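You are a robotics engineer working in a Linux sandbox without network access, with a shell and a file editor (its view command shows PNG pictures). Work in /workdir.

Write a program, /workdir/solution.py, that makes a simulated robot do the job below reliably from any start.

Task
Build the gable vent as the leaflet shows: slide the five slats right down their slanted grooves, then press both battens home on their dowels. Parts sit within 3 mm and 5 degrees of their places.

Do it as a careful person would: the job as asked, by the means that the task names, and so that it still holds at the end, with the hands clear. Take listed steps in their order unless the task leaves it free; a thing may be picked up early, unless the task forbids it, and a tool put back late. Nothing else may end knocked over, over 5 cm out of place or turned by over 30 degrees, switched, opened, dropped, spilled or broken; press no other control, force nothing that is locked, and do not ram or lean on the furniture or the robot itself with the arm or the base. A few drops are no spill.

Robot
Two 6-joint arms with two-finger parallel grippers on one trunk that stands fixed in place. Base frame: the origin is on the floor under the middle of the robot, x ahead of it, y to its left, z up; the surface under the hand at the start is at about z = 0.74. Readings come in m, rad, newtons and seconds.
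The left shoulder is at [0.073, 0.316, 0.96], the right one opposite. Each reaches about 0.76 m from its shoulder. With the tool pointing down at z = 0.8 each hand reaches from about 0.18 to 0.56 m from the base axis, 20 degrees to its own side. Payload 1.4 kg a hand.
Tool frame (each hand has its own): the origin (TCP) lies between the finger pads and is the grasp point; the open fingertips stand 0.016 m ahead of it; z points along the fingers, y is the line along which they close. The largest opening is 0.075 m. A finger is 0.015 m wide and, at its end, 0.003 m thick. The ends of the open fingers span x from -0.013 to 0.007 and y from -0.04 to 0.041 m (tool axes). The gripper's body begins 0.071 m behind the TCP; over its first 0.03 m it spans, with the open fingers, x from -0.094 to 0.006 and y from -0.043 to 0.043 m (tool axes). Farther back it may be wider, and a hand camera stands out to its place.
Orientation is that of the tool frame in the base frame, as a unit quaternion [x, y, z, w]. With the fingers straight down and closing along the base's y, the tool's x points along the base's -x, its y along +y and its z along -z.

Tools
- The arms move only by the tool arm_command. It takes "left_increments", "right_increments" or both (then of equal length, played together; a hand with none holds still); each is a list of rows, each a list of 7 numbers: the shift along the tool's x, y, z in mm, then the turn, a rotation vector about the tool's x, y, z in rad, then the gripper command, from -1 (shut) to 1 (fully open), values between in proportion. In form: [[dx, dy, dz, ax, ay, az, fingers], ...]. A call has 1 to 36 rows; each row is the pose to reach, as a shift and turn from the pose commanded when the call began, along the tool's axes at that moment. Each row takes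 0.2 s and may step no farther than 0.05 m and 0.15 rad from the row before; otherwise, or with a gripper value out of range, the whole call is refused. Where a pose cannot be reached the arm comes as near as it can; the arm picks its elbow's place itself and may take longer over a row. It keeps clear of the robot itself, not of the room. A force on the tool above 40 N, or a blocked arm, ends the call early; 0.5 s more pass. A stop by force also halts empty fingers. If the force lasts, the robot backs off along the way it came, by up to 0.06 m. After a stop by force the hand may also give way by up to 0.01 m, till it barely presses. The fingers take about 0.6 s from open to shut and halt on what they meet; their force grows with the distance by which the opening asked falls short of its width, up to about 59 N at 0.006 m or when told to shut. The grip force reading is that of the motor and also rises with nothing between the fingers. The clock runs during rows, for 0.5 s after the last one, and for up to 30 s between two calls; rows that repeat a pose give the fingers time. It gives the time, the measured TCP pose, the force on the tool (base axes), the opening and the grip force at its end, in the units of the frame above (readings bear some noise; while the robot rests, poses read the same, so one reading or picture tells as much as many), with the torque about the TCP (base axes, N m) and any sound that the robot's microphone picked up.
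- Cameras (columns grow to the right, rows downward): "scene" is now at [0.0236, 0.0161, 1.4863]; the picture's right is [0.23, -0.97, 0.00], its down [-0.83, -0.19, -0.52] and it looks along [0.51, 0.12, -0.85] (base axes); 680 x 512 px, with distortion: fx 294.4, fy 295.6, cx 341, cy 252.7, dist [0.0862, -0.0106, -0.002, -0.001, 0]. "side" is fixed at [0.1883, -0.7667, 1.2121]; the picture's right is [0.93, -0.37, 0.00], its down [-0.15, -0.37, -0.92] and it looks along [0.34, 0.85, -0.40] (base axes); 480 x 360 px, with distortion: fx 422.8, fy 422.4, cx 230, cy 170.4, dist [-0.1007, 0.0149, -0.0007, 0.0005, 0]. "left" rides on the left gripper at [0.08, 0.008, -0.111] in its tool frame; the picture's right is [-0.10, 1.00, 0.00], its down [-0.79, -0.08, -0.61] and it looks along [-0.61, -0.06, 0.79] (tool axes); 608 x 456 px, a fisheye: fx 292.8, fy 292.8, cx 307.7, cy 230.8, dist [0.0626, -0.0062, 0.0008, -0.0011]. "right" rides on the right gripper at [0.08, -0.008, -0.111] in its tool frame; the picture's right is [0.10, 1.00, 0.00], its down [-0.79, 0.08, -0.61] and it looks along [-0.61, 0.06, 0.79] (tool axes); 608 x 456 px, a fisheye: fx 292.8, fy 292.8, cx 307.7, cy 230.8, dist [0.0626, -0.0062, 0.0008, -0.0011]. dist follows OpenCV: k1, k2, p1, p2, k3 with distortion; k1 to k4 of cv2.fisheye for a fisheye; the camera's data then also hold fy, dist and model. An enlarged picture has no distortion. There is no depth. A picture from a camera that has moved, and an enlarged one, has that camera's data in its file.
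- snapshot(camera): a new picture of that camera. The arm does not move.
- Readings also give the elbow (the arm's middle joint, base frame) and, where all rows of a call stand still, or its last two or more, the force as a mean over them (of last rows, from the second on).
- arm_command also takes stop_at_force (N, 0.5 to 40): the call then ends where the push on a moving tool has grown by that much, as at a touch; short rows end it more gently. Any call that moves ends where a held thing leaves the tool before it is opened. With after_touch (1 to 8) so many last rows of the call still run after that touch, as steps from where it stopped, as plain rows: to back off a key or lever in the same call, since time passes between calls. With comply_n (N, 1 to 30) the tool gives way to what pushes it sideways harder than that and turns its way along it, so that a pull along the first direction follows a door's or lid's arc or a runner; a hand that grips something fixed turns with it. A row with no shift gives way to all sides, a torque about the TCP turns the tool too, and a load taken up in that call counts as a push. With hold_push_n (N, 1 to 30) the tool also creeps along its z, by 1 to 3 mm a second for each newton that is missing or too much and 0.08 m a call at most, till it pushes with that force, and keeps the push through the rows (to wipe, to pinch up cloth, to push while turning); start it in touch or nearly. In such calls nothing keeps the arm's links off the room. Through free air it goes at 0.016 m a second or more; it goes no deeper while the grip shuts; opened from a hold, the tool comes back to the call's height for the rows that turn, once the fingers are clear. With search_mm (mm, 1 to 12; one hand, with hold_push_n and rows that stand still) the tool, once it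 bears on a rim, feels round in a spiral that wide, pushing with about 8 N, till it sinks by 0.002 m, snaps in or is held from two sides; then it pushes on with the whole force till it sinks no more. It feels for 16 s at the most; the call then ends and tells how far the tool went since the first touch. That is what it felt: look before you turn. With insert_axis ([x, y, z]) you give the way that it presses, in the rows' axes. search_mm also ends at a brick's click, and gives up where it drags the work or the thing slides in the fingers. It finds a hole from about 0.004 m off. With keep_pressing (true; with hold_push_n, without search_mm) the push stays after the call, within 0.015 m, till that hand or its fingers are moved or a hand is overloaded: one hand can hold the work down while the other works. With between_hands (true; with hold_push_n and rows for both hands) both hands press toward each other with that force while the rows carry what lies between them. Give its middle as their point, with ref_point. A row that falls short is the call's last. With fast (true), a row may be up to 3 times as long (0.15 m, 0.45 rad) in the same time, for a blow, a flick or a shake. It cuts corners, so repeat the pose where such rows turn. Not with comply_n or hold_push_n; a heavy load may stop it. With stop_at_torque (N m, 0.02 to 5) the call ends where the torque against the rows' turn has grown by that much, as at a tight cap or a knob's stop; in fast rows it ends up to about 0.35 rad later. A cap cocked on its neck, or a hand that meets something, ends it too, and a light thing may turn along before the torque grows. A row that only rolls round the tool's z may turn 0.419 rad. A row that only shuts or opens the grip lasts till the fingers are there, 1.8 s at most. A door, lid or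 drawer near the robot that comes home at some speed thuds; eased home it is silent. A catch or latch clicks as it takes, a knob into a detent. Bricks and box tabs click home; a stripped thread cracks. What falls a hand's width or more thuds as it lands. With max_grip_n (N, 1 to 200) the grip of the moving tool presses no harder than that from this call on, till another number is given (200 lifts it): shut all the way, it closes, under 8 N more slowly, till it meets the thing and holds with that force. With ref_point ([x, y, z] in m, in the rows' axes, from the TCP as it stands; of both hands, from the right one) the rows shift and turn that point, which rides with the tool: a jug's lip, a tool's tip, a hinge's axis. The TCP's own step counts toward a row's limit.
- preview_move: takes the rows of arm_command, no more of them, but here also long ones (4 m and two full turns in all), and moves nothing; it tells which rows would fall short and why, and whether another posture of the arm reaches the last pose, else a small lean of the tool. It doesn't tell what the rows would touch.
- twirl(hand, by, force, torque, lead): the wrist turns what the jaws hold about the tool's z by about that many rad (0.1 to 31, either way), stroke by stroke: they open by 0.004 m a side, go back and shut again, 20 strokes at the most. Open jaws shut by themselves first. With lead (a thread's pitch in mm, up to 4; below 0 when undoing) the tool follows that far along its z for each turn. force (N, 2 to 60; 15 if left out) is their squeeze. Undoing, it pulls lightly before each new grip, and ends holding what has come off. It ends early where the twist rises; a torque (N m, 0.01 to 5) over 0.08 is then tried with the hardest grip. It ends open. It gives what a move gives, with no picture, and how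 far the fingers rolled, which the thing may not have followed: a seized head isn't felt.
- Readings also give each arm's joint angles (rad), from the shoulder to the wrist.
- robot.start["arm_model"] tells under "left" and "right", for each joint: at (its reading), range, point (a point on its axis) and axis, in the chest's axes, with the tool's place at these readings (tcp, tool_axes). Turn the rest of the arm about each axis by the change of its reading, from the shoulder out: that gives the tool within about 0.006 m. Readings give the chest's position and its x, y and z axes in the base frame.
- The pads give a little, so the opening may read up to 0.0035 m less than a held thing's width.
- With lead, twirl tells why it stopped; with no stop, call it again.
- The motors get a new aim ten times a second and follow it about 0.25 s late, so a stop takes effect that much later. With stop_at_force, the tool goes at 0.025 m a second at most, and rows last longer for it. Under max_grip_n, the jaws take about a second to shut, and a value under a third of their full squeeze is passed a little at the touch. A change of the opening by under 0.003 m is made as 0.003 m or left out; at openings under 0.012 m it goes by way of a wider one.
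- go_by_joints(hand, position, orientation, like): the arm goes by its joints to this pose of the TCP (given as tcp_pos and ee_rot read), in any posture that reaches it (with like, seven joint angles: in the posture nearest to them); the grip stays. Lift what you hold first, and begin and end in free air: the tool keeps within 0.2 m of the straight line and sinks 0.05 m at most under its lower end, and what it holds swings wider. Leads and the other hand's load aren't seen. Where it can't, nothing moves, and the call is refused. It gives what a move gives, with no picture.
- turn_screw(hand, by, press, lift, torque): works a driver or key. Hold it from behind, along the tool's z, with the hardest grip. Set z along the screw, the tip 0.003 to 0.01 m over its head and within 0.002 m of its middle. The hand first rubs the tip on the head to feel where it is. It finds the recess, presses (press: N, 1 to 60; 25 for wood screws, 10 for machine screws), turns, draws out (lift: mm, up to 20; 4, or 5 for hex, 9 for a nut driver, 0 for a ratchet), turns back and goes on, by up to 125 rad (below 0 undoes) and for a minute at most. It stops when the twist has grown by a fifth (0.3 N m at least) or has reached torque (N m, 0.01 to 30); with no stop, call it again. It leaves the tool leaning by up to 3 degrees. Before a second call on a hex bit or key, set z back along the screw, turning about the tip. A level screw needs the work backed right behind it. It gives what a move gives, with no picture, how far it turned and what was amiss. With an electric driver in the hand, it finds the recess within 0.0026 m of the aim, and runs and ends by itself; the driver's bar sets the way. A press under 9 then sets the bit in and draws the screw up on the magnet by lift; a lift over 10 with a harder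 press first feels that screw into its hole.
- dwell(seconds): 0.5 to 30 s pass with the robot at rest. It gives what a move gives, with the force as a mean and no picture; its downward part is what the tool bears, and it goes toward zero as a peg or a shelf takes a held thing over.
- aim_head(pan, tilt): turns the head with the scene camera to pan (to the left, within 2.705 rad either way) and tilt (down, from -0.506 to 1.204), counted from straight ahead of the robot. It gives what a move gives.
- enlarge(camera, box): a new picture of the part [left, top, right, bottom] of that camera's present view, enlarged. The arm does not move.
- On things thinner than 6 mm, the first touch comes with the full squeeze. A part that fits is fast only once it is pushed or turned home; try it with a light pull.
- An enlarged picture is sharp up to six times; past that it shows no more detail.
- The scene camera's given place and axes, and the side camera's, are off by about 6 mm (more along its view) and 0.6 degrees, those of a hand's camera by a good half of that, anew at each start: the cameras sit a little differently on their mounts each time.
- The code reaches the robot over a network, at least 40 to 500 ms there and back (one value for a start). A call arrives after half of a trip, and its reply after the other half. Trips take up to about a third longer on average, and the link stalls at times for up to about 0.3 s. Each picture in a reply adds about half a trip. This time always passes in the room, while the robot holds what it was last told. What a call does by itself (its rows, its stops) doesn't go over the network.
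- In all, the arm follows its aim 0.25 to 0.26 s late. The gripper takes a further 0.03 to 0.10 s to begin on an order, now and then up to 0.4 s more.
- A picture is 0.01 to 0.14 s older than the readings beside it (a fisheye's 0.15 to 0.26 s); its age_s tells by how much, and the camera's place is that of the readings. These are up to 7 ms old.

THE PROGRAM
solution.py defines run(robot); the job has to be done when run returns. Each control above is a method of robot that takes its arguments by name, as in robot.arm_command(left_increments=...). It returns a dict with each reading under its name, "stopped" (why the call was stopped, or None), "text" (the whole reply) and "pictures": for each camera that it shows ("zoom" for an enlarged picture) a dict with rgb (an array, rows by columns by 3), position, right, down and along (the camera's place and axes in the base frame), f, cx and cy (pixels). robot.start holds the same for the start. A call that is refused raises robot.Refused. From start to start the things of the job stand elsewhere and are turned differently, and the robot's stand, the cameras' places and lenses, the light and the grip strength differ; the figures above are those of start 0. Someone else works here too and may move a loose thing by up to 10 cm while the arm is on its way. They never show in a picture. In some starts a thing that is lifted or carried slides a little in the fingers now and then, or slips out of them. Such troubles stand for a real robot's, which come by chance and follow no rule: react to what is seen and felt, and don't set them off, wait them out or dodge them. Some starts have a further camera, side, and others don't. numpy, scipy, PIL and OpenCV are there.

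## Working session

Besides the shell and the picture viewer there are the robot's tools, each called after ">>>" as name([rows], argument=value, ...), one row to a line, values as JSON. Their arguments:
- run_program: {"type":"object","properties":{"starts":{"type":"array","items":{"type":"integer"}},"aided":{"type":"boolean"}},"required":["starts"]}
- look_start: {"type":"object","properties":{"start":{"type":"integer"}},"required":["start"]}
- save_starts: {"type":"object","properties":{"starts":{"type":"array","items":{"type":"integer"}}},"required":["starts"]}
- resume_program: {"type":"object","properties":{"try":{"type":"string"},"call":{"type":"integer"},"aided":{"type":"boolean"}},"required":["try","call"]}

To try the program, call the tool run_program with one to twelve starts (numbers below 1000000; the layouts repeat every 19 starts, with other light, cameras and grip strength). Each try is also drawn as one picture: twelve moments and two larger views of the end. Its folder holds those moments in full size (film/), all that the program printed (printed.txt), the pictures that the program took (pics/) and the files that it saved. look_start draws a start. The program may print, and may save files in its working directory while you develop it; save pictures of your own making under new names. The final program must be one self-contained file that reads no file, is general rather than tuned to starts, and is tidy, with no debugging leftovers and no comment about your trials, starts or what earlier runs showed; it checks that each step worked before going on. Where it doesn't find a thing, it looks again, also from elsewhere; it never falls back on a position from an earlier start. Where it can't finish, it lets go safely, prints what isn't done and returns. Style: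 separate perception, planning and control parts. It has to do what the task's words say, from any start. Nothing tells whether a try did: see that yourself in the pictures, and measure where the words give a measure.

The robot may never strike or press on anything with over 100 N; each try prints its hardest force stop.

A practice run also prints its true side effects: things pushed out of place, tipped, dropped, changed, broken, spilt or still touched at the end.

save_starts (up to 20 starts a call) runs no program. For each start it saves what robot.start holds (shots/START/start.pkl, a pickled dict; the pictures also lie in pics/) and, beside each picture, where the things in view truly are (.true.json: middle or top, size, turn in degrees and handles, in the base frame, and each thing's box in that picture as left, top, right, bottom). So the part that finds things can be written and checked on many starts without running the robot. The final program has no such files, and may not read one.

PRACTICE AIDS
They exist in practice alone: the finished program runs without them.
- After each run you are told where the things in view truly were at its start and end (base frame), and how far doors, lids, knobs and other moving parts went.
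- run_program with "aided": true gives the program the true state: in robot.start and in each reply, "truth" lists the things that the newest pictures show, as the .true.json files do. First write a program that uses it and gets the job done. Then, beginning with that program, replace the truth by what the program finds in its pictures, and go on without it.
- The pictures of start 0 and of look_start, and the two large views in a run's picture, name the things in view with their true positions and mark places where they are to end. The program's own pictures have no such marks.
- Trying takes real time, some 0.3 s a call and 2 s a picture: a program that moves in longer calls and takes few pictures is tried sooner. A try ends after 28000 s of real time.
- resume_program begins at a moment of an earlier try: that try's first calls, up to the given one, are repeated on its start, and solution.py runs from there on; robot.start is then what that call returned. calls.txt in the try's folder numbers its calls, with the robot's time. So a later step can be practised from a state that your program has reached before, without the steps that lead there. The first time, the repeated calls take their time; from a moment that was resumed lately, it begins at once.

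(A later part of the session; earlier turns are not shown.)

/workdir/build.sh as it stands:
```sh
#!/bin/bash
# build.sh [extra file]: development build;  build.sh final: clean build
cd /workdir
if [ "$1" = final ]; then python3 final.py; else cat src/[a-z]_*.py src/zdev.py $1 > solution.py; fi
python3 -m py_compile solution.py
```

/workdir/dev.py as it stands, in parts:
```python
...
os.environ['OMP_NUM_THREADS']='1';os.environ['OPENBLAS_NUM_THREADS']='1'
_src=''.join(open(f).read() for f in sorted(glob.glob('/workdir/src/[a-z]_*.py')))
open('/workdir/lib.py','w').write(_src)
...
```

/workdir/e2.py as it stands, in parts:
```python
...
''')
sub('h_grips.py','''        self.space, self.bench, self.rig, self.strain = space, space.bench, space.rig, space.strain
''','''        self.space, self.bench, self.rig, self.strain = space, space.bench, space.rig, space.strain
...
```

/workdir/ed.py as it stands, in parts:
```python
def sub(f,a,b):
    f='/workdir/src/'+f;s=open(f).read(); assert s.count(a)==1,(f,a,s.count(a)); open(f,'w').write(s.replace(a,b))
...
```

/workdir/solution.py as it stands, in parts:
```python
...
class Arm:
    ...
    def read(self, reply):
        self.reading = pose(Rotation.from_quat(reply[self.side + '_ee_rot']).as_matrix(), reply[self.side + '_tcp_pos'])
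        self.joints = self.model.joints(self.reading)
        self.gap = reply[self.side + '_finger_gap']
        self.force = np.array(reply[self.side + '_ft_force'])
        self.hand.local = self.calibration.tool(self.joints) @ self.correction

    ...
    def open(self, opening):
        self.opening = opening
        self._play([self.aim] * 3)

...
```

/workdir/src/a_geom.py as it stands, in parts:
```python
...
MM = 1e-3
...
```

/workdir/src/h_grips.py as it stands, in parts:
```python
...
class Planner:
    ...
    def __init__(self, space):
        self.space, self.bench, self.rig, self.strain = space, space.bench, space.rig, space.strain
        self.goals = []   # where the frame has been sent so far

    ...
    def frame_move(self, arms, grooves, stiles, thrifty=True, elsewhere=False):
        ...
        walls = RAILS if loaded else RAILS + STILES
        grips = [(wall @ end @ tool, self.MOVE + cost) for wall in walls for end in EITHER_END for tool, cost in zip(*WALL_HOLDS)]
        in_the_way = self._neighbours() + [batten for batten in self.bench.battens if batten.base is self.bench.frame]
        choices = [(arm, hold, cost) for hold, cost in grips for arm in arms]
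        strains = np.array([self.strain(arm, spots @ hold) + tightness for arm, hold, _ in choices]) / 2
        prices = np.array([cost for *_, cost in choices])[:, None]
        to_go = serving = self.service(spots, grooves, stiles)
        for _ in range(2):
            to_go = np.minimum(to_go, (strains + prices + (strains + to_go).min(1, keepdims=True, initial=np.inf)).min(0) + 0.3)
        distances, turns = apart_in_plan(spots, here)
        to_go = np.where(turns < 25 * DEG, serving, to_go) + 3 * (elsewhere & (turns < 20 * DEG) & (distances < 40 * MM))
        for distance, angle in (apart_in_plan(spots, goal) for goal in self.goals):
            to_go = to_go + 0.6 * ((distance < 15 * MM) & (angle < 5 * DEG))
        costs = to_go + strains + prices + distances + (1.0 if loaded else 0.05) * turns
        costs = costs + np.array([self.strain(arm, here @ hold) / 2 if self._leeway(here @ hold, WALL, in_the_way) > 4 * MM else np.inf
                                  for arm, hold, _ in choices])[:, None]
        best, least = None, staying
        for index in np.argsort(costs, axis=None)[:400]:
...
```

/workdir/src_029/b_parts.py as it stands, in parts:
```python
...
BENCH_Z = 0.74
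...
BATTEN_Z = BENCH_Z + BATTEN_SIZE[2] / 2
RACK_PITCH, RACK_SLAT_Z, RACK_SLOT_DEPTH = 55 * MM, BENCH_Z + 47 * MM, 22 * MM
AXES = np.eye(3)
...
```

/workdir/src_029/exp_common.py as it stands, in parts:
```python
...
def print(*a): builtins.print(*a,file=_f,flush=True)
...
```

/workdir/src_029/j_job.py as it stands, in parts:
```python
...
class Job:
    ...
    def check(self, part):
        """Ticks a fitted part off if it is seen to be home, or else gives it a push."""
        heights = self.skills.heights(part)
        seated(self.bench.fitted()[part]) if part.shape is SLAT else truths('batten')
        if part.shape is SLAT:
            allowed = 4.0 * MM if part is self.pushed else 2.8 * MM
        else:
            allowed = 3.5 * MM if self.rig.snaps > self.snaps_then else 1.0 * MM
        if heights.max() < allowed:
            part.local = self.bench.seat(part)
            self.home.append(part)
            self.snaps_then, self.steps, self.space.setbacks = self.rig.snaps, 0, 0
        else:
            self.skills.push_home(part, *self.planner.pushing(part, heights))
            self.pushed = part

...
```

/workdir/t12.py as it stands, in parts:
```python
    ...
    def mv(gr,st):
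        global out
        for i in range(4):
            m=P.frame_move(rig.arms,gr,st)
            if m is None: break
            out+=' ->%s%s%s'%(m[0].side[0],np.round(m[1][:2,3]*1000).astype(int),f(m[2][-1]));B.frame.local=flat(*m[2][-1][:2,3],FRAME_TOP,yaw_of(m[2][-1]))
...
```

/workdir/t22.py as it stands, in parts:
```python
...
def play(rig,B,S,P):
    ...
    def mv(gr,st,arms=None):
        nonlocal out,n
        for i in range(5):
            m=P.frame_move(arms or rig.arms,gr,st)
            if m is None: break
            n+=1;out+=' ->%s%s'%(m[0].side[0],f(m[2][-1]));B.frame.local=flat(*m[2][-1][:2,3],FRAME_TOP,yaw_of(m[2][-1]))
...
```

```bash
cd /workdir; (python3 t22.py 0 100 > t22.out 2>&1 &) ; python3 t12.py 2>&1 | cut -c1-230
```

```text
0 front 0.276 (522,93,804|-77) slat 0.00 0.08 pull 70 (0.00) bat 1 3.20 ->l[   0 -143](456,-40,804|-80) bat -1 0.40 5s
1 front 0.276 (495,-68,804|-82) slat 0.17 0.18 pull 110 (0.17) bat -1 0.90 bat 1 0.20 1s
2 front 0.276 (506,-95,804|-89) ->r[118   0](494,-80,844|-90) slat 0.17 0.14 pull 70 (0.19) bat -1 0.90 bat 1 0.20 2s
3 front 0.276 (499,30,804|-11) ->r[   0 -143](480,40,844|-60) slat 0.11 0.69 pull 60 (0.17) bat -1 1.15 bat 1 0.40 3s
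4 front 0.288 (538,-12,804|-88) ->r[   0 -143](505,-20,844|-80) slat 0.02 0.14 pull 60 (0.02) bat -1 1.20 bat 1 0.20 1s
5 front 0.276 (485,8,804|-97) ->r[   0 -143](493,-70,844|-80) slat 0.17 0.28 pull 70 (0.17) bat 1 0.63 bat -1 0.43 2s
6 front 0.228 (425,9,804|80) ->r[-118    0](363,-0,844|180) slat 0.00 0.00 pull 120 (0.00) bat -1 0.70 bat 1 0.30 2s
7 front 0.280 (522,113,804|-96) ->l[   0 -143](497,80,844|-100) slat 0.00 0.14 pull 120 (0.00) bat 1 2.70 ->l[   0 -143](441,-60,804|-90) bat -1 0.40 3s
8 front 0.330 (576,-21,804|6) ->r[-118  -40](510,-50,844|-80) slat 0.17 0.14 pull 80 (0.17) bat -1 1.00 bat 1 0.20 3s
9 front 0.334 (554,-67,804|-68) ->r[   0 -143](514,-60,844|-80) slat 0.19 0.14 pull 70 (0.44) bat -1 0.90 bat 1 0.20 2s
10 front 0.276 (514,29,804|78) ->l[  0 143](388,20,844|-180) slat 0.00 0.00 pull 0 (0.25) bat 1 1.21 bat -1 1.08 3s
11 front 0.296 (504,-128,804|-81) slat 0.63 0.35 pull 60 (0.63) bat 1 0.60 bat -1 0.40 2s
12 front 0.274 (527,-114,804|84) ->r[-118    0](386,-100,844|180) slat 0.00 0.00 pull 90 (0.00) bat 1 0.76 bat -1 0.26 1s
13 front 0.286 (463,14,804|-84) slat 0.00 0.59 pull 90 (0.00) bat 1 2.29 bat -1 1.96 1s
14 front 0.284 (512,85,804|-88) slat 0.00 0.14 pull 50 (0.00) bat 1 2.90 ->l[   0 -143](445,-60,804|-90) bat -1 0.40 2s
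15 front 0.338 (557,-111,804|77) ->r[  0 143](550,-110,844|110) ->r[  0 143](473,-110,844|-180) slat 0.17 0.00 pull 50 (0.41) bat 1 2.70 ->r[  0 143](475,-140,804|170) bat -1 1.86 4s
16 front 0.284 (497,42,804|14) ->r[   0 -143](488,30,844|-60) slat 0.17 0.54 pull 90 (0.17) bat 1 1.10 bat -1 0.70 3s
17 front 0.270 (472,26,804|-175) slat 0.00 0.00 pull 110 (0.00) bat 1 2.50 ->l[   0 -143](405,-90,804|-180) bat -1 0.40 2s
18 front 0.286 (475,58,804|-84) ->r[   0 -143](507,50,844|-60) slat 0.17 0.17 pull 40 (0.17) bat 1 1.70 bat -1 1.00 3s
```

```bash
cd /workdir; cat src/c_vision.py
```

```text
# =============================================================================
# Perception: fitting the parts' edges to pictures
# =============================================================================

DIRECTIONS = 16


class Estimate:
    """A pose with its uncertainty: spreads of shift and turn along its own axes, 0 where it is known.
    It may ride on another estimate, its base; `local` is then given in the axes of that one."""

    def __init__(self, local, spread=(0,) * 6, base=None):
        self.base, self.local = base, local.copy()
        self.loosen(spread)

    @property
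    def pose(self):
        return self.local if self.base is None else self.base.pose @ self.local

    def loosen(self, spread):
        self.prior, self.spread = self.local.copy(), np.array(spread, float)
        self.free, self.doubt = np.flatnonzero(self.spread), self.spread
        return self

    def rides_on(self, other):
        return self is other or (self.base is not None and self.base.rides_on(other))

    def deviation(self):
        return to_vector(inverse(self.prior) @ self.local)[self.free] / self.spread[self.free]

    def nudge(self, steps):
        vector = np.zeros(6)
        vector[self.free] = steps * self.spread[self.free]
        self.local = self.local @ from_vector(vector)

    def motion(self, points):
        """How points that ride on this pose move for one spread of each free direction: N x 3 x free."""
        place = self.pose
        axes, arms = place[:3, :3].T, points - place[:3, 3]
        columns = [np.broadcast_to(axes[i], points.shape) if i < 3 else np.cross(axes[i - 3], arms) for i in self.free]
        return np.stack(columns, -1) * self.spread[self.free]


def spreads(distance, angle):
    return (distance,) * 3 + (angle,) * 3


def on_bench(distance, angle):
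    return distance, distance, 0, 0, 0, angle


class Body(Estimate):
    def __init__(self, shape, local, spread=(0,) * 6, base=None):
        super().__init__(local, spread, base)
        self.shape = shape


def smoothstep(value, low, high):
    return np.clip((value - low) / (high - low), 0, 1)


def woodiness(rgb):
    """0 to 1 for each pixel: warmer than the picture's greys, or burnt out."""
    red, blue = rgb[..., 0], rgb[..., 2]
    warmth = (red - blue) / (red + blue + 12)
    lit = warmth[(red + blue > 120) & (red < 250)]
    neutral = np.clip(np.percentile(lit, 15), -0.2, 0.2) if lit.size > 500 else 0.0
    return np.maximum(smoothstep(warmth - neutral, 0.10, 0.26), smoothstep(red, 246, 253))


def darkness(rgb):
    return 1 - smoothstep(rgb.max(-1), 70, 130)


def reported_place(data):
    return pose(Rotation.from_matrix(np.c_[data['right'], data['down'], data['along']]).as_matrix(), data['position'])


class Picture:
    """One picture with its lens. `screens` are (estimate, solid) pairs of the robot that may block the view."""

    def __init__(self, data, camera, screens=(), matter=woodiness):
        self.camera, self.screens = camera, list(screens)
        self.focal = np.array([data['f'], data.get('fy', data['f'])])
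        self.centre = np.array([data['cx'], data['cy']])
        self.model, self.dist = data.get('model'), data.get('dist')
        self.rgb = cv2.GaussianBlur(np.asarray(data['rgb'], np.float32), (0, 0), 0.6)
        self.size = np.array(self.rgb.shape[1::-1])
        self.planes = np.dstack([self.rgb, matter(self.rgb)])
        self._maps = {}

    def project(self, points):
        """Pixels of points given in the camera's axes."""
        x, y, z = np.moveaxis(points, -1, 0)
        if self.model == 'fisheye':
            radius = np.maximum(np.hypot(x, y), 1e-9)
            angle = np.minimum(np.arctan2(radius, z), 1.5)
            scale = angle * np.polyval([*self.dist[3::-1], 1], angle ** 2) / radius
            return np.stack([x * scale, y * scale], -1) * self.focal + self.centre
        x, y = x / np.maximum(z, 1e-3), y / np.maximum(z, 1e-3)
        if self.model is not None:
            k1, k2, p1, p2, k3 = self.dist
            r2 = np.minimum(x * x + y * y, 4.0)
            scale = 1 + r2 * (k1 + r2 * (k2 + r2 * k3))
            x, y = (x * scale + 2 * p1 * x * y + p2 * (r2 + 2 * x * x),
                    y * scale + p1 * (r2 + 2 * y * y) + 2 * p2 * x * y)
        return np.stack([x, y], -1) * self.focal + self.centre

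    def pixels(self, points):
        return self.project(apply(inverse(self.camera.pose), points))

    def shows(self, pixels, border=5):
        inside = np.all((pixels > border) & (pixels < self.size - 1 - border), -1)
        if self.model == 'fisheye':
            inside &= np.linalg.norm(pixels - self.centre, axis=-1) < 1.1 * self.focal[0]
        return inside

    def sample(self, pixels):
        pixels = pixels.astype(np.float32)
        return cv2.remap(self.planes, pixels[..., 0], pixels[..., 1], cv2.INTER_LINEAR, borderMode=cv2.BORDER_REPLICATE)

    def edge_maps(self, blur):
        """For each direction, how well a wooden edge that faces that way is seen within about `blur` pixels."""
        if 0 not in self._maps:
            self._maps[0] = direction_maps(self.planes)
        if blur not in self._maps:
            self._maps[blur] = widened(self._maps[0], blur)
        return self._maps[blur]


def edge_strength(inner, outer, further_in, further_out):
    """0 to 1: a step in colour with wood on its inner side and something else, or darker wood, outside."""
    step = outer[..., :3] - inner[..., :3]
    contrast = np.sqrt((step ** 2).sum(-1)) / ((inner[..., 0] + outer[..., 0]) / 2 + 50)
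    toward_brighter_wood = further_out[..., 3] * (step[..., 0] > 0)
    return contrast ** 2 / (contrast ** 2 + 0.16 ** 2) * (0.1 + 0.9 * further_in[..., 3]) * (1 - 0.45 * toward_brighter_wood)


def direction_maps(planes):
    """For each direction, the strength of straight edges that face that way, at half the size."""
    small = cv2.resize(planes, None, fx=0.5, fy=0.5, interpolation=cv2.INTER_AREA)

    def moved(image, angle, across, along=0.0):
        offset = turn('z', angle)[:2, :2] @ (across, along)
        return cv2.warpAffine(image, np.c_[np.eye(2), -offset], small.shape[1::-1], borderMode=cv2.BORDER_REPLICATE)

    maps = []
    for angle in np.arange(DIRECTIONS) * 2 * np.pi / DIRECTIONS:
        inner, outer = moved(small, angle, -1), moved(small, angle, 1)
        strength = edge_strength(inner, outer, inner, outer)
        maps.append(np.minimum(np.minimum(moved(strength, angle, 0, -2), moved(strength, angle, 0, 2)), strength))
    return np.array(maps)


def widened(maps, blur):
    reach = 2 * int(blur / 4) + 1
    disc = cv2.getStructuringElement(cv2.MORPH_ELLIPSE, (reach, reach))
    return np.array([cv2.GaussianBlur(cv2.dilate(layer, disc), (0, 0), blur / 3) for layer in maps])


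def direction_index(vectors):
    return np.round(np.arctan2(vectors[:, 1], vectors[:, 0]) / (2 * np.pi) * DIRECTIONS).astype(int) % DIRECTIONS


class Outline:
    """The edges of one body that one picture should show."""

    def __init__(self, picture, body, bodies):
        self.picture, self.body = picture, body
        eye = picture.camera.pose[:3, 3]
        samples = body.shape.samples
        points = apply(body.pose, samples[:, :3])
        tangent, face1, face2 = (samples[:, i:i + 3] @ body.pose[:3, :3].T for i in (3, 6, 9))
        sight = unit(points - eye)
        facing1, facing2 = -(face1 * sight).sum(1), -(face2 * sight).sum(1)
        crease = (facing1 > 0.04) & (facing2 > 0.04)
        lighter = np.maximum(face1[:, 2], 0) - np.maximum(face2[:, 2], 0)
        keep = np.where(crease, np.abs(lighter) > 0.4, np.maximum(facing1, facing2) > 0.04)
        # On a bevel the edge is seen at the outer border of a silhouette and near the dark border of a crease.
        on_face2 = np.where(crease, np.where(lighter > 0, 0.75, 0.25), (facing1 > facing2) == (facing1 + facing2 > 0))
        on_face2 = on_face2[:, None]
        points = points - samples[:, 12:13] * (on_face2 * face1 + (1 - on_face2) * face2)
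        outward = np.where(crease[:, None], (face2 - face1) * np.sign(lighter)[:, None], face1 + face2)
        pixels = picture.pixels(points)
        keep &= picture.shows(pixels) & ((points - eye) @ picture.camera.pose[:3, 2] > 0.02)
        keep &= np.abs((tangent * sight).sum(1)) < 0.97
        index = np.flatnonzero(keep)
        blockers = [(b.pose, s, -1.5 * MM if b is body else -0.3 * MM) for b in bodies for s in b.shape.solids]
        blockers += [(e.pose, s, 2 * MM) for e, s in picture.screens]
        for place, solid, margin in blockers if len(index) else ():
            back = inverse(place)
            index = index[~solid.hides(apply(back, eye), apply(back, points[index]), margin)]
        self.points, self.pixels = points[index], pixels[index]
        # Points of one edge share their errors, so a long edge counts for less than its length.
        edge = samples[index, 14].astype(int)
        self.trust = samples[index, 13] / np.sqrt(np.bincount(edge)[edge])
        self.lens = np.stack([picture.pixels(self.points + 0.1 * MM * axis) - self.pixels for axis in AXES], -1) / (0.1 * MM)
        self.along = unit(np.einsum('nij,nj->ni', self.lens, tangent[index]))
        self.across = self.along[:, ::-1] * (1, -1)
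        self.across *= np.where(np.einsum('ni,nij,nj->n', self.across, self.lens, outward[index]) < 0, -1, 1)[:, None]

    def flow(self, estimate):
        """Pixels moved for one spread of each free direction of an estimate: N x 2 x free."""
        sign = int(self.body.rides_on(estimate)) - int(self.picture.camera.rides_on(estimate))
        return sign * self.lens @ estimate.motion(self.points)

    def measure(self, reach):
        """Finds the nearest good edge across each point: sets its `offset` in pixels and its `strength`."""
        steps = np.arange(-2 * reach - 5, 2 * reach + 6) / 2
        line = self.pixels[:, None] + steps[None, :, None] * self.across[:, None]
        profile = sum(self.picture.sample(line + side * self.along[:, None]) for side in (-1.5, 0, 1.5)) / 3
        strength = edge_strength(profile[:, 2:-6], profile[:, 6:-2], profile[:, :-8], profile[:, 8:])
        slope = np.linalg.norm(profile[:, 6:-2, :3] - profile[:, 2:-6, :3], axis=-1)
        before, at, after = slope[:, :-2], slope[:, 1:-1], slope[:, 2:]
        steps, strength = steps[5:-5], strength[:, 1:-1] * ((at >= before) & (at > after))
        best = np.argmax(strength * np.sqrt(at) * np.exp(-0.5 * (steps / (0.7 * reach)) ** 2), 1)
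        pick = np.arange(len(best)), best
        curve = np.minimum(before[pick] - 2 * at[pick] + after[pick], -1e-6)
        self.offset = steps[best] + np.clip(0.25 * (before[pick] - after[pick]) / curve, -0.25, 0.25)
        self.strength = strength[pick]
        return self

    def agreement(self):
        return smoothstep(self.strength, 0.08, 0.4) * np.exp(-0.5 * (self.offset / 1.2) ** 2)


class Scene:
    """Pictures and bodies whose poses are estimated together."""

    def __init__(self, pictures, bodies):
        self.pictures, self.bodies = list(pictures), list(bodies)

    def outlines(self, bodies=None, pictures=None):
        found = [Outline(picture, body, self.bodies) for picture in pictures or self.pictures
                 for body in bodies or self.bodies if len(body.shape.samples)]
        return [outline for outline in found if len(outline.points)]

    def support(self, bodies=None, pictures=None):
        """The share of the expected edges that the pictures bear out, and how much was expected."""
        outlines = [outline.measure(2) for outline in self.outlines(bodies, pictures)]
        expected = sum(outline.trust.sum() for outline in outlines)
        return sum(outline.trust @ outline.agreement() for outline in outlines) / max(expected, 1), expected

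    def refine(self, estimates, bodies=None, pictures=None, reaches=(5, 4, 3, 2, 2)):
        """Robust least squares on the distances between expected and seen edges."""
        estimates = [estimate for estimate in estimates if len(estimate.free)]
        bounds = np.cumsum([0] + [len(estimate.free) for estimate in estimates])
        for reach in reaches:
            outlines = [outline.measure(reach) for outline in self.outlines(bodies, pictures)]
            if not outlines or not estimates:
                return
            slopes = np.vstack([np.hstack([np.einsum('ni,nij->nj', o.across, o.flow(e)) for e in estimates])
                                for o in outlines])
            offsets = np.concatenate([o.offset for o in outlines])
            weights = 4 * np.concatenate([o.strength * o.trust for o in outlines])
            deviation = np.concatenate([estimate.deviation() for estimate in estimates])
            step = np.zeros(bounds[-1])
            for scale in (0.6 * reach, 0.4 * reach, 0.3 * reach):
                weighted = slopes.T * (weights / (1 + ((offsets - slopes @ step) / scale) ** 2))
                information = weighted @ slopes + np.eye(len(step))
                step = np.linalg.solve(information, weighted @ offsets - deviation)
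            covariance = np.linalg.inv(information)
            for estimate, low, high in zip(estimates, bounds, bounds[1:]):
                estimate.nudge(step[low:high])
                estimate.doubt = np.zeros(6)
                estimate.doubt[estimate.free] = np.sqrt(np.diag(covariance))[low:high] * estimate.spread[estimate.free]

    def search(self, estimate, bodies=None, pictures=None):
        """Seeks one estimate within its whole spread with a swarm of guesses, then refines the best of them."""
        random = np.random.default_rng(0)
        outlines = [outline for outline in self.outlines(bodies, pictures) if outline.flow(estimate).any()]
        if not outlines:
            return
        thin = max(1, sum(len(o.points) for o in outlines) // 250)
        pieces = [(o.picture, o.pixels[::thin], o.flow(estimate)[::thin], o.trust[::thin], direction_index(o.across[::thin]))
                  for o in outlines]
        total = sum(piece[3].sum() for piece in pieces)
        deviation = estimate.deviation()

        def merit(guesses, blur):
            result = -0.003 * ((guesses + deviation) ** 2).sum(1)
            for picture, pixels, flow, trust, direction in pieces:
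                maps = picture.edge_maps(blur)
                moved = (pixels.ravel() + guesses @ flow.reshape(-1, flow.shape[2]).T).reshape(len(guesses), -1, 2)
                cells = np.clip((moved / 2 + 0.25).astype(int), 0, np.array(maps.shape[:0:-1]) - 1)
                result = result + maps[direction, cells[..., 1], cells[..., 0]] @ trust / total
            return result

        flows = np.vstack([piece[2].reshape(-1, len(deviation)) for piece in pieces])
        metric = 2 * flows.T @ flows / len(flows)
        guesses = np.vstack([np.zeros(len(deviation)), random.normal(size=(3000, len(deviation))) * 1.2 - deviation])
        for blur, kept in ((12, 80), (12, 60), (6, 50), (6, 40), (6, 30), (3, 20), (3, 12), (3, 4)):
            ranked = guesses[np.argsort(-merit(guesses, blur))[:400]]
            leaders = distinct(ranked, metric, blur / 2 if kept > 4 else 3, kept)
            scatter = np.linalg.cholesky(np.linalg.inv(metric / (blur / 3) ** 2 + 2 * np.eye(len(metric))))
            offspring = np.repeat(leaders, 1600 // len(leaders), 0)
            guesses = np.vstack([leaders, offspring + random.normal(size=offspring.shape) @ scatter.T])
        start, results = estimate.local, []
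        for leader in leaders:
            estimate.local = start
            estimate.nudge(leader)
            self.refine([estimate], bodies, pictures, reaches=(6, 4, 2))
            results.append((self.support(bodies, pictures)[0] - 0.003 * (estimate.deviation() ** 2).sum(), estimate.local))
        estimate.local = max(results, key=lambda result: result[0])[1]

    def search_wider(self, estimate, spread, bodies, pictures):
        """Where the fit is poor, seeks an estimate once more with a wider spread. Returns whether that clearly helped."""
        share, start, usual = self.support(bodies, pictures)[0], estimate.local, estimate.spread
        if share < 0.76:
            estimate.spread = spread
            self.search(estimate, bodies, pictures)
            estimate.spread = usual
            if self.support(bodies, pictures)[0] < share + 0.09:
                estimate.local = start
        return estimate.local is not start

    def slide(self, body):
        """Tries a long body at other places along its length, which only its ends tell apart.
        Returns whether one of them is clearly better."""
        start, spread, results = body.local, body.spread, [(self.support([body])[0] + 0.09, body.local)]
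        for offset in np.arange(-30, 31, 3) * MM:
            body.local = start @ shift(offset)
            self.refine([body.loosen(spread)], [body], reaches=(3, 2))
            results.append((self.support([body])[0], body.local))
        body.local = max(results, key=lambda result: result[0])[1]
        body.loosen(spread)
        return body.local is not start


def distinct(ranked, metric, distance, count):
    """The first `count` of the ranked vectors that lie at least `distance` apart."""
    kept = []
    while len(ranked) and len(kept) < count:
        kept.append(ranked[0])
        gaps = ranked - ranked[0]
        ranked = ranked[np.einsum('ni,ij,nj->n', gaps, metric, gaps) > distance ** 2]
    return np.array(kept)


class PlanView:
    """The edges that pictures show in one level plane, as seen from straight above."""

    CELL = 2.5 * MM

    def __init__(self, pictures, height, low, high, known):
        self.low = np.array(low)
        xs, ys = (np.arange(a - self.CELL / 4, b, self.CELL / 2) for a, b in zip(low, high))
        grid = np.stack(np.meshgrid(xs[:len(xs) // 2 * 2], ys[:len(ys) // 2 * 2], [height]), -1)[:, :, 0]
        best, seen = 0.0, False
        for picture in pictures:
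            pixels = picture.pixels(grid)
            visible = picture.shows(pixels[::2, ::2]) & ~self._explained(picture, pixels[::2, ::2], known)
            best = np.maximum(best, direction_maps(picture.sample(pixels)) * visible)
            seen = seen | visible
        self.maps = widened(np.maximum(best, 0.15 * ~seen).astype(np.float32), 5)

    @staticmethod
    def _explained(picture, pixels, known):
        """Where the picture shows bodies that are known already."""
        covered = np.zeros(picture.size[::-1], np.uint8)
        for body in known:
            for solid in body.shape.solids:
                hull = picture.pixels(apply(body.pose, solid.rim))
                cv2.fillConvexPoly(covered, cv2.convexHull(np.clip(hull, -9999, 9999).astype(np.int32)), 1)
        pixels = pixels.astype(np.float32)
        return cv2.remap(cv2.dilate(covered, np.ones((3, 3))), pixels[..., 0], pixels[..., 1], cv2.INTER_NEAREST) > 0

    def matches(self, points, outward, count):
        """The best (x, y, yaw) for an outline that looks much the same after half a turn."""
        pad = int(np.hypot(*np.abs(points).max(0)) / self.CELL) + 2
        padded = np.pad(self.maps, ((0, 0), (pad, pad), (pad, pad)))
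        rows, columns = self.maps.shape[1:]
        yaws = np.arange(0, 180, 3) * DEG
        scores = np.zeros((len(yaws), (rows + 1) // 2, (columns + 1) // 2), np.float32)
        for score, rotation in zip(scores, turn('z', yaws)[:, :2, :2]):
            cells = np.round(points @ rotation.T / self.CELL).astype(int) + pad
            for (column, row), direction in zip(cells, direction_index(outward @ rotation.T)):
                score += padded[direction, row:row + rows:2, column:column + columns:2]
        found = []
        for _ in range(count):
            k, row, column = np.unravel_index(np.argmax(scores), scores.shape)
            found.append((*(self.low + 2 * self.CELL * np.array([column, row])), yaws[k]))
            scores[np.abs(wrap(yaws - yaws[k], np.pi)) < 10 * DEG, max(row - 3, 0):row + 4, max(column - 3, 0):column + 4] = 0
        return found


def top_outline(root, bodies):
    """The topmost level edges of bodies: their middle as a level pose, and their points and outward directions."""
    plan, rows = level(root.pose, root.pose[2, 3]), []
    for body in bodies:
        place, samples = inverse(plan) @ body.pose, body.shape.samples
        face1, face2 = (samples[:, i:i + 3] @ place[:3, :3].T for i in (6, 9))
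        outward = np.where(face1[:, 2:] > 0.9, face2, face1)
        rows.append(np.c_[apply(place, samples[:, :3]), outward[:, :2]][np.maximum(face1[:, 2], face2[:, 2]) > 0.9])
    rows = np.vstack(rows)
    rows = rows[np.abs(rows[:, 2] - np.percentile(rows[:, 2], 50, method='lower')) < 4 * MM]
    middle = (rows[:, :3].min(0) + rows[:, :3].max(0)) / 2
    rows = rows[np.linspace(0, len(rows) - 1, 90).astype(int)]
    return plan @ shift(*middle), rows[:, :2] - middle[:2], rows[:, 3:]
```

```bash
cd /workdir; cat > final.py <<'E'
import ast,glob,re,collections
src=''.join(open(f).read() for f in sorted(glob.glob('/workdir/src/[a-z]_*.py')))
DEV={'note','watch','truths','seated','traced'}
def dev(n):
    if isinstance(n,ast.Expr): return dev(n.value)
    if isinstance(n,ast.Call): return isinstance(n.func,ast.Name) and n.func.id in DEV
    if isinstance(n,ast.IfExp): return dev(n.body) and dev(n.orelse)
    if isinstance(n,ast.If): return not n.orelse and all(map(dev,n.body))
    return False
tree=ast.parse(src);drop=set();keep=set()
for n in ast.walk(tree):
    if isinstance(n,ast.stmt) and dev(n): drop|=set(range(n.lineno,n.end_lineno+1))
lines=src.split('\n')
out='\n'.join(l for i,l in enumerate(lines,1) if i not in drop)
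tree=ast.parse(out)
# every dropped line held dev statements only
for n in ast.walk(ast.parse(src)):
    if isinstance(n,ast.stmt) and n.lineno in drop: assert dev(n),lines[n.lineno-1]
out=re.sub(r'\n{4,}','\n\n\n',out).rstrip()+'\n'
open('/workdir/solution.py','w').write(out)
words=collections.Counter(re.findall(r'[A-Za-z_]\w*',out))
defs=[n.name for n in ast.walk(tree) if isinstance(n,(ast.FunctionDef,ast.ClassDef))]
defs+=[n.id for n in ast.walk(tree) if isinstance(n,ast.Name) and isinstance(n.ctx,ast.Store)]
defs+=[n.attr for n in ast.walk(tree) if isinstance(n,ast.Attribute) and isinstance(n.ctx,ast.Store)]
print('used once:',sorted({d for d in defs if words[d]<2}))
for fn in ast.walk(tree):
    if isinstance(fn,ast.FunctionDef):
        st={n.id for n in ast.walk(fn) if isinstance(n,ast.Name) and isinstance(n.ctx,ast.Store)}|{a.arg for a in fn.args.args}
        ld={n.id for n in ast.walk(fn) if isinstance(n,ast.Name) and isinstance(n.ctx,ast.Load)}
        if st-ld-{'_','self'}: print('unused in',fn.name,st-ld-{'_','self'})
import builtins
known=set(defs)|set(dir(builtins))|{a.arg for n in ast.walk(tree) if isinstance(n,ast.arguments) for a in n.args+n.kwonlyargs+[x for x in (n.vararg,n.kwarg) if x]}|{a.asname or a.name for n in ast.walk(tree) if isinstance(n,(ast.Import,ast.ImportFrom)) for a in n.names}|{n.name for n in ast.walk(tree) if isinstance(n,ast.ExceptHandler)}
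print('undefined:',{n.id for n in ast.walk(tree) if isinstance(n,ast.Name)}-known)
print('lines',out.count('\n'),'longest',max(map(len,out.split('\n'))),'over 130:',sum(len(l)>130 for l in out.split('\n')), 'over 120:',sum(len(l)>120 for l in out.split('\n')))
E
./build.sh final; cat t22.out | cut -c1-260; cat src/d_kin.py
```

```text
used once: ['RACK_SLOT_DEPTH', 'run']
unused in matches {'score'}
undefined: set()
lines 2248 longest 139 over 130: 11 over 120: 49
9 front 0.276 (467,62,804|-112) slat 0.00 0.83 pull 90 0.00 bat 1 2.50 ->l(456,80,804|-80) ->l(471,80,804|-110) ->l(473,90,804|-80) ->l(471,100,804|-110) ->l(473,110,804|-80) HOLD ->l(436,-100,804|-90) bat -1 0.06 | (506,403,787|-84) (536,-141,748|-13) (452,-2


# =============================================================================
# The arms' kinematics
# =============================================================================

class ArmModel:
    """Closed-form kinematics of one arm (base yaw, three pitch joints, wrist yaw, roll) for one pose or a stack."""

    SHOULDER_OFFSET, UPPER, FORE = 0.02, 0.264, (0.245, 0.06)
    WRIST, TOOL, CRANK = 0.074, 0.1663, 0.044
    LEAST_BEND = 0.3

    def __init__(self, side, start):
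        data = start['arm_model'][side]
        self.sign = 1.0 if side == 'right' else -1.0
        self.base = np.array(start['chest position']) + [*data['point'][0][:2], 0.0]
        self.limits = np.delete(np.array(data['range']), 2, axis=0)
        self.straight = np.arctan2(self.FORE[1], self.FORE[0])
        self.limits[2, 0] = self.straight + self.LEAST_BEND

    def links(self, joints):
        """Poses of the shoulder, elbow, wrist pitch joint, wrist yaw joint and tool."""
        q = np.moveaxis(joints, -1, 0)
        shoulder = shift(*self.base) @ turn('z', self.sign * q[0]) @ shift(self.SHOULDER_OFFSET) @ turn('y', q[1])
        elbow = shoulder @ shift(z=self.UPPER) @ turn('y', q[2] - np.pi / 2)
        wrist = elbow @ shift(self.FORE[0], 0, self.FORE[1]) @ turn('y', q[3] - np.pi / 2)
        hand = wrist @ shift(z=-self.WRIST) @ turn('x', -self.sign * (q[4] - np.pi / 2))
        tool = hand @ turn('z', -self.sign * q[5]) @ turn('y', np.pi) @ shift(self.CRANK, 0, self.TOOL)
        return shoulder, elbow, wrist, hand, tool

    def tool(self, joints):
        return self.links(joints)[-1]

    def joints(self, tool):
        """Joint angles for a tool pose. Beyond the arm's reach the elbow comes out bent backward."""
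        x, y, z = np.moveaxis((tool @ shift(-self.CRANK, 0, -self.TOOL))[..., :3, 3] - self.base, -1, 0)
        heading = np.arctan2(y, x)
        local = turn('z', -heading) @ tool
        pitch = np.arctan2(-local[..., 0, 2], -local[..., 2, 2])
        swing = np.arcsin(np.clip(local[..., 1, 2], -1, 1))
        rest = turn('x', -swing) @ turn('y', -pitch) @ local
        roll = np.arctan2(-rest[..., 0, 1], rest[..., 1, 1])
        out = np.hypot(x, y) - self.SHOULDER_OFFSET + self.WRIST * np.sin(pitch)
        up = z + self.WRIST * np.cos(pitch)
        fore = np.hypot(*self.FORE)
        cosine = (out ** 2 + up ** 2 - self.UPPER ** 2 - fore ** 2) / (2 * self.UPPER * fore)
        bend = np.arccos(np.clip(cosine, -1, 1)) - np.maximum(cosine - 1, 0)
        lean = np.arctan2(out, up) - np.arctan2(fore * np.sin(bend), self.UPPER + fore * np.cos(bend))
        elbow = bend + self.straight
        return np.stack([self.sign * heading, lean, elbow, wrap(pitch + np.pi - lean - elbow),
                         np.pi / 2 - self.sign * swing, -self.sign * roll], -1)

    def room(self, joints):
        """The least angle left to a joint's limit; below 0 where the pose can't be taken."""
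        return np.minimum(joints - self.limits[:, 0], self.limits[:, 1] - joints).min(-1)


class Calibration:
    """Where the tool truly is for given joint readings. Learns the errors of the joints' zeros,
    of the arm's foot and of the tool's seat from the places at which the hand camera finds itself."""

    PRIOR = np.r_[np.array([0.7, 1.2, 2.0, 2.5, 1.2, 2.5]) * DEG, 4 * MM, 4 * MM, 2 * MM, spreads(2 * MM, 0.4 * DEG)]
    SCATTER = np.array(spreads(1.3 * MM, 0.22 * DEG))
    WIDEST = np.array(spreads(9 * MM, 2.7 * DEG))

    def __init__(self, model):
        self.model, self.sightings = model, []
        self.errors, self.covariance = np.zeros(15), np.eye(15)

    def tool(self, joints, errors=None):
        errors = (self.errors if errors is None else errors) * self.PRIOR
        return shift(*errors[6:9]) @ self.model.tool(joints + errors[:6]) @ from_vector(errors[9:])

    def links(self, joints):
        errors = self.errors * self.PRIOR
        return [shift(*errors[6:9]) @ link for link in self.model.links(joints + errors[:6])[:3]]

    def joints(self, tool):
        errors = self.errors * self.PRIOR
        return self.model.joints(shift(*-errors[6:9]) @ tool @ inverse(from_vector(errors[9:]))) - errors[:6]

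    def room(self, joints):
        """The least angle left to a limit, both as the joints read and as they truly stand."""
        return np.minimum(self.model.room(joints), self.model.room(joints + (self.errors * self.PRIOR)[:6]))

    def _slopes(self, joints):
        back = inverse(self.tool(joints))
        return np.array([to_vector(back @ self.tool(joints, self.errors + step)) for step in np.eye(15) / 100]).T * 100

    def spread(self, joints):
        slopes = self._slopes(joints)
        return np.minimum(np.sqrt(np.diag(slopes @ self.covariance @ slopes.T) + self.SCATTER ** 2), self.WIDEST)

    def learn(self, joints, seen, doubt):
        self.sightings = [s for s in self.sightings if np.abs(s[0] - joints).max() > 0.1]
        self.sightings.append((joints, seen, np.hypot(doubt, self.SCATTER)))
        for robust in (0, 1):
            information, pull = np.eye(15), -self.errors
            for q, place, noise in self.sightings:
                slopes, miss = self._slopes(q) / noise[:, None], to_vector(inverse(self.tool(q)) @ place) / noise
                weight = 1 / (1 + robust * (miss @ miss) / 30)
                information, pull = information + weight * slopes.T @ slopes, pull + weight * slopes.T @ miss
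            self.covariance = np.linalg.inv(information)
            self.errors = self.errors + self.covariance @ pull
```

```bash
cd /workdir; sleep 200; pgrep -f t22.py; cat t22.out | cut -c1-330
```

```text
9 front 0.276 (467,62,804|-112) slat 0.00 0.83 pull 90 0.00 bat 1 2.50 ->l(456,80,804|-80) ->l(471,80,804|-110) ->l(473,90,804|-80) ->l(471,100,804|-110) ->l(473,110,804|-80) HOLD ->l(436,-100,804|-90) bat -1 0.06 | (506,403,787|-84) (536,-141,748|-13) (452,-263,748|8)
90 front 0.276 (484,41,804|91) ->l(411,60,844|-180) slat 0.00 0.00 pull 40 0.11 bat 1 2.70 HOLD ->l(411,-150,804|-180) bat -1 0.18 | (471,391,787|-69) (506,-129,748|2) (563,-306,748|9)
```

```bash
cd /workdir; grep -n "goals" src/*.py; cat > e3.py <<'E'
from ed import *
sub('h_grips.py','''self.goals = []   # where the frame has been sent so far''','''self.goals = []   # where the frame has been sent for the sake of the present part''')
sub('h_grips.py','''            to_go = np.minimum(to_go, (strains + prices + (strains + to_go).min(1, keepdims=True, initial=np.inf)).min(0) + 0.3)
''','''            onward = (strains + prices + (strains + to_go).min(1, keepdims=True, initial=np.inf)).min(0)
            to_go = np.minimum(to_go, onward + 0.3 * (1 + len(self.goals) ** 2))
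''')
sub('j_job.py','''            self.snaps_then, self.steps, self.space.setbacks = self.rig.snaps, 0, 0
''','''            self.snaps_then, self.steps, self.space.setbacks, self.planner.goals = self.rig.snaps, 0, 0, []
''')
sub('b_parts.py','RACK_PITCH, RACK_SLAT_Z, RACK_SLOT_DEPTH = 55 * MM, BENCH_Z + 47 * MM, 22 * MM','RACK_PITCH, RACK_SLAT_Z = 55 * MM, BENCH_Z + 47 * MM')
E
python3 e3.py; sed -i 's/^        nonlocal out,n$/        nonlocal out,n;P.goals=P.goals if arms else []/' t22.py; sed -i 's/^        global out$/        global out;P.goals=[]/' t12.py; python3 t22.py 9 10 | cut -c1-330;  python3 t12.py 6 10 12 15 | cut -c1-230
```

```text
src/h_grips.py:96:        self.goals = []   # where the frame has been sent so far
src/h_grips.py:315:        for distance, angle in (apart_in_plan(spots, goal) for goal in self.goals):
src/h_grips.py:327:        self.goals += best[2][-1:] if best else []
9 front 0.276 (467,62,804|-112) slat 0.00 0.83 pull 90 0.00 bat 1 2.50 ->l(456,80,804|-80) ->l(471,80,804|-110) HOLD ->l(459,-130,804|-110) bat -1 0.00 | (506,403,787|-84) (536,-141,748|-13) (452,-263,748|8)
6 front 0.228 (425,9,804|80) ->r[-118    0](363,-0,844|180) slat 0.00 0.00 pull 120 (0.00) bat -1 0.70 bat 1 0.30 2s
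10 front 0.276 (514,29,804|78) ->l[  0 143](388,20,844|-180) slat 0.00 0.00 pull 0 (0.25) bat 1 1.21 bat -1 1.08 4s
12 front 0.274 (527,-114,804|84) ->r[-118    0](386,-100,844|180) slat 0.00 0.00 pull 90 (0.00) bat 1 0.76 bat -1 0.26 1s
15 front 0.338 (557,-111,804|77) ->r[  0 143](550,-110,844|110) ->r[  0 143](473,-110,844|-180) slat 0.17 0.00 pull 50 (0.41) bat 1 2.70 ->r[  0 143](475,-140,804|170) bat -1 1.86 4s
```

```bash
cd /workdir; ./build.sh final; cp solution.py final_031.py; grep -n -E "note\(|truth|watch\(|open\(|pickle" solution.py | head
```

```text
used once: ['run']
unused in matches {'score'}
undefined: set()
lines 2249 longest 139 over 130: 11 over 120: 48
955:    def open(self, opening):
1887:            arm.open(width + PLAY)
1914:        arm.open(width + PLAY)
1927:        arm.open(SLAT_SIZE[1] + PLAY)
1949:                arm.open(WALL + PLAY)
1990:        arm.open(SLAT_RELEASE_OPENING)
2072:        arm.open(BATTEN_SIZE[1] + 16 * MM)
2207:                arm.open(arm.gap + 18 * MM)
```

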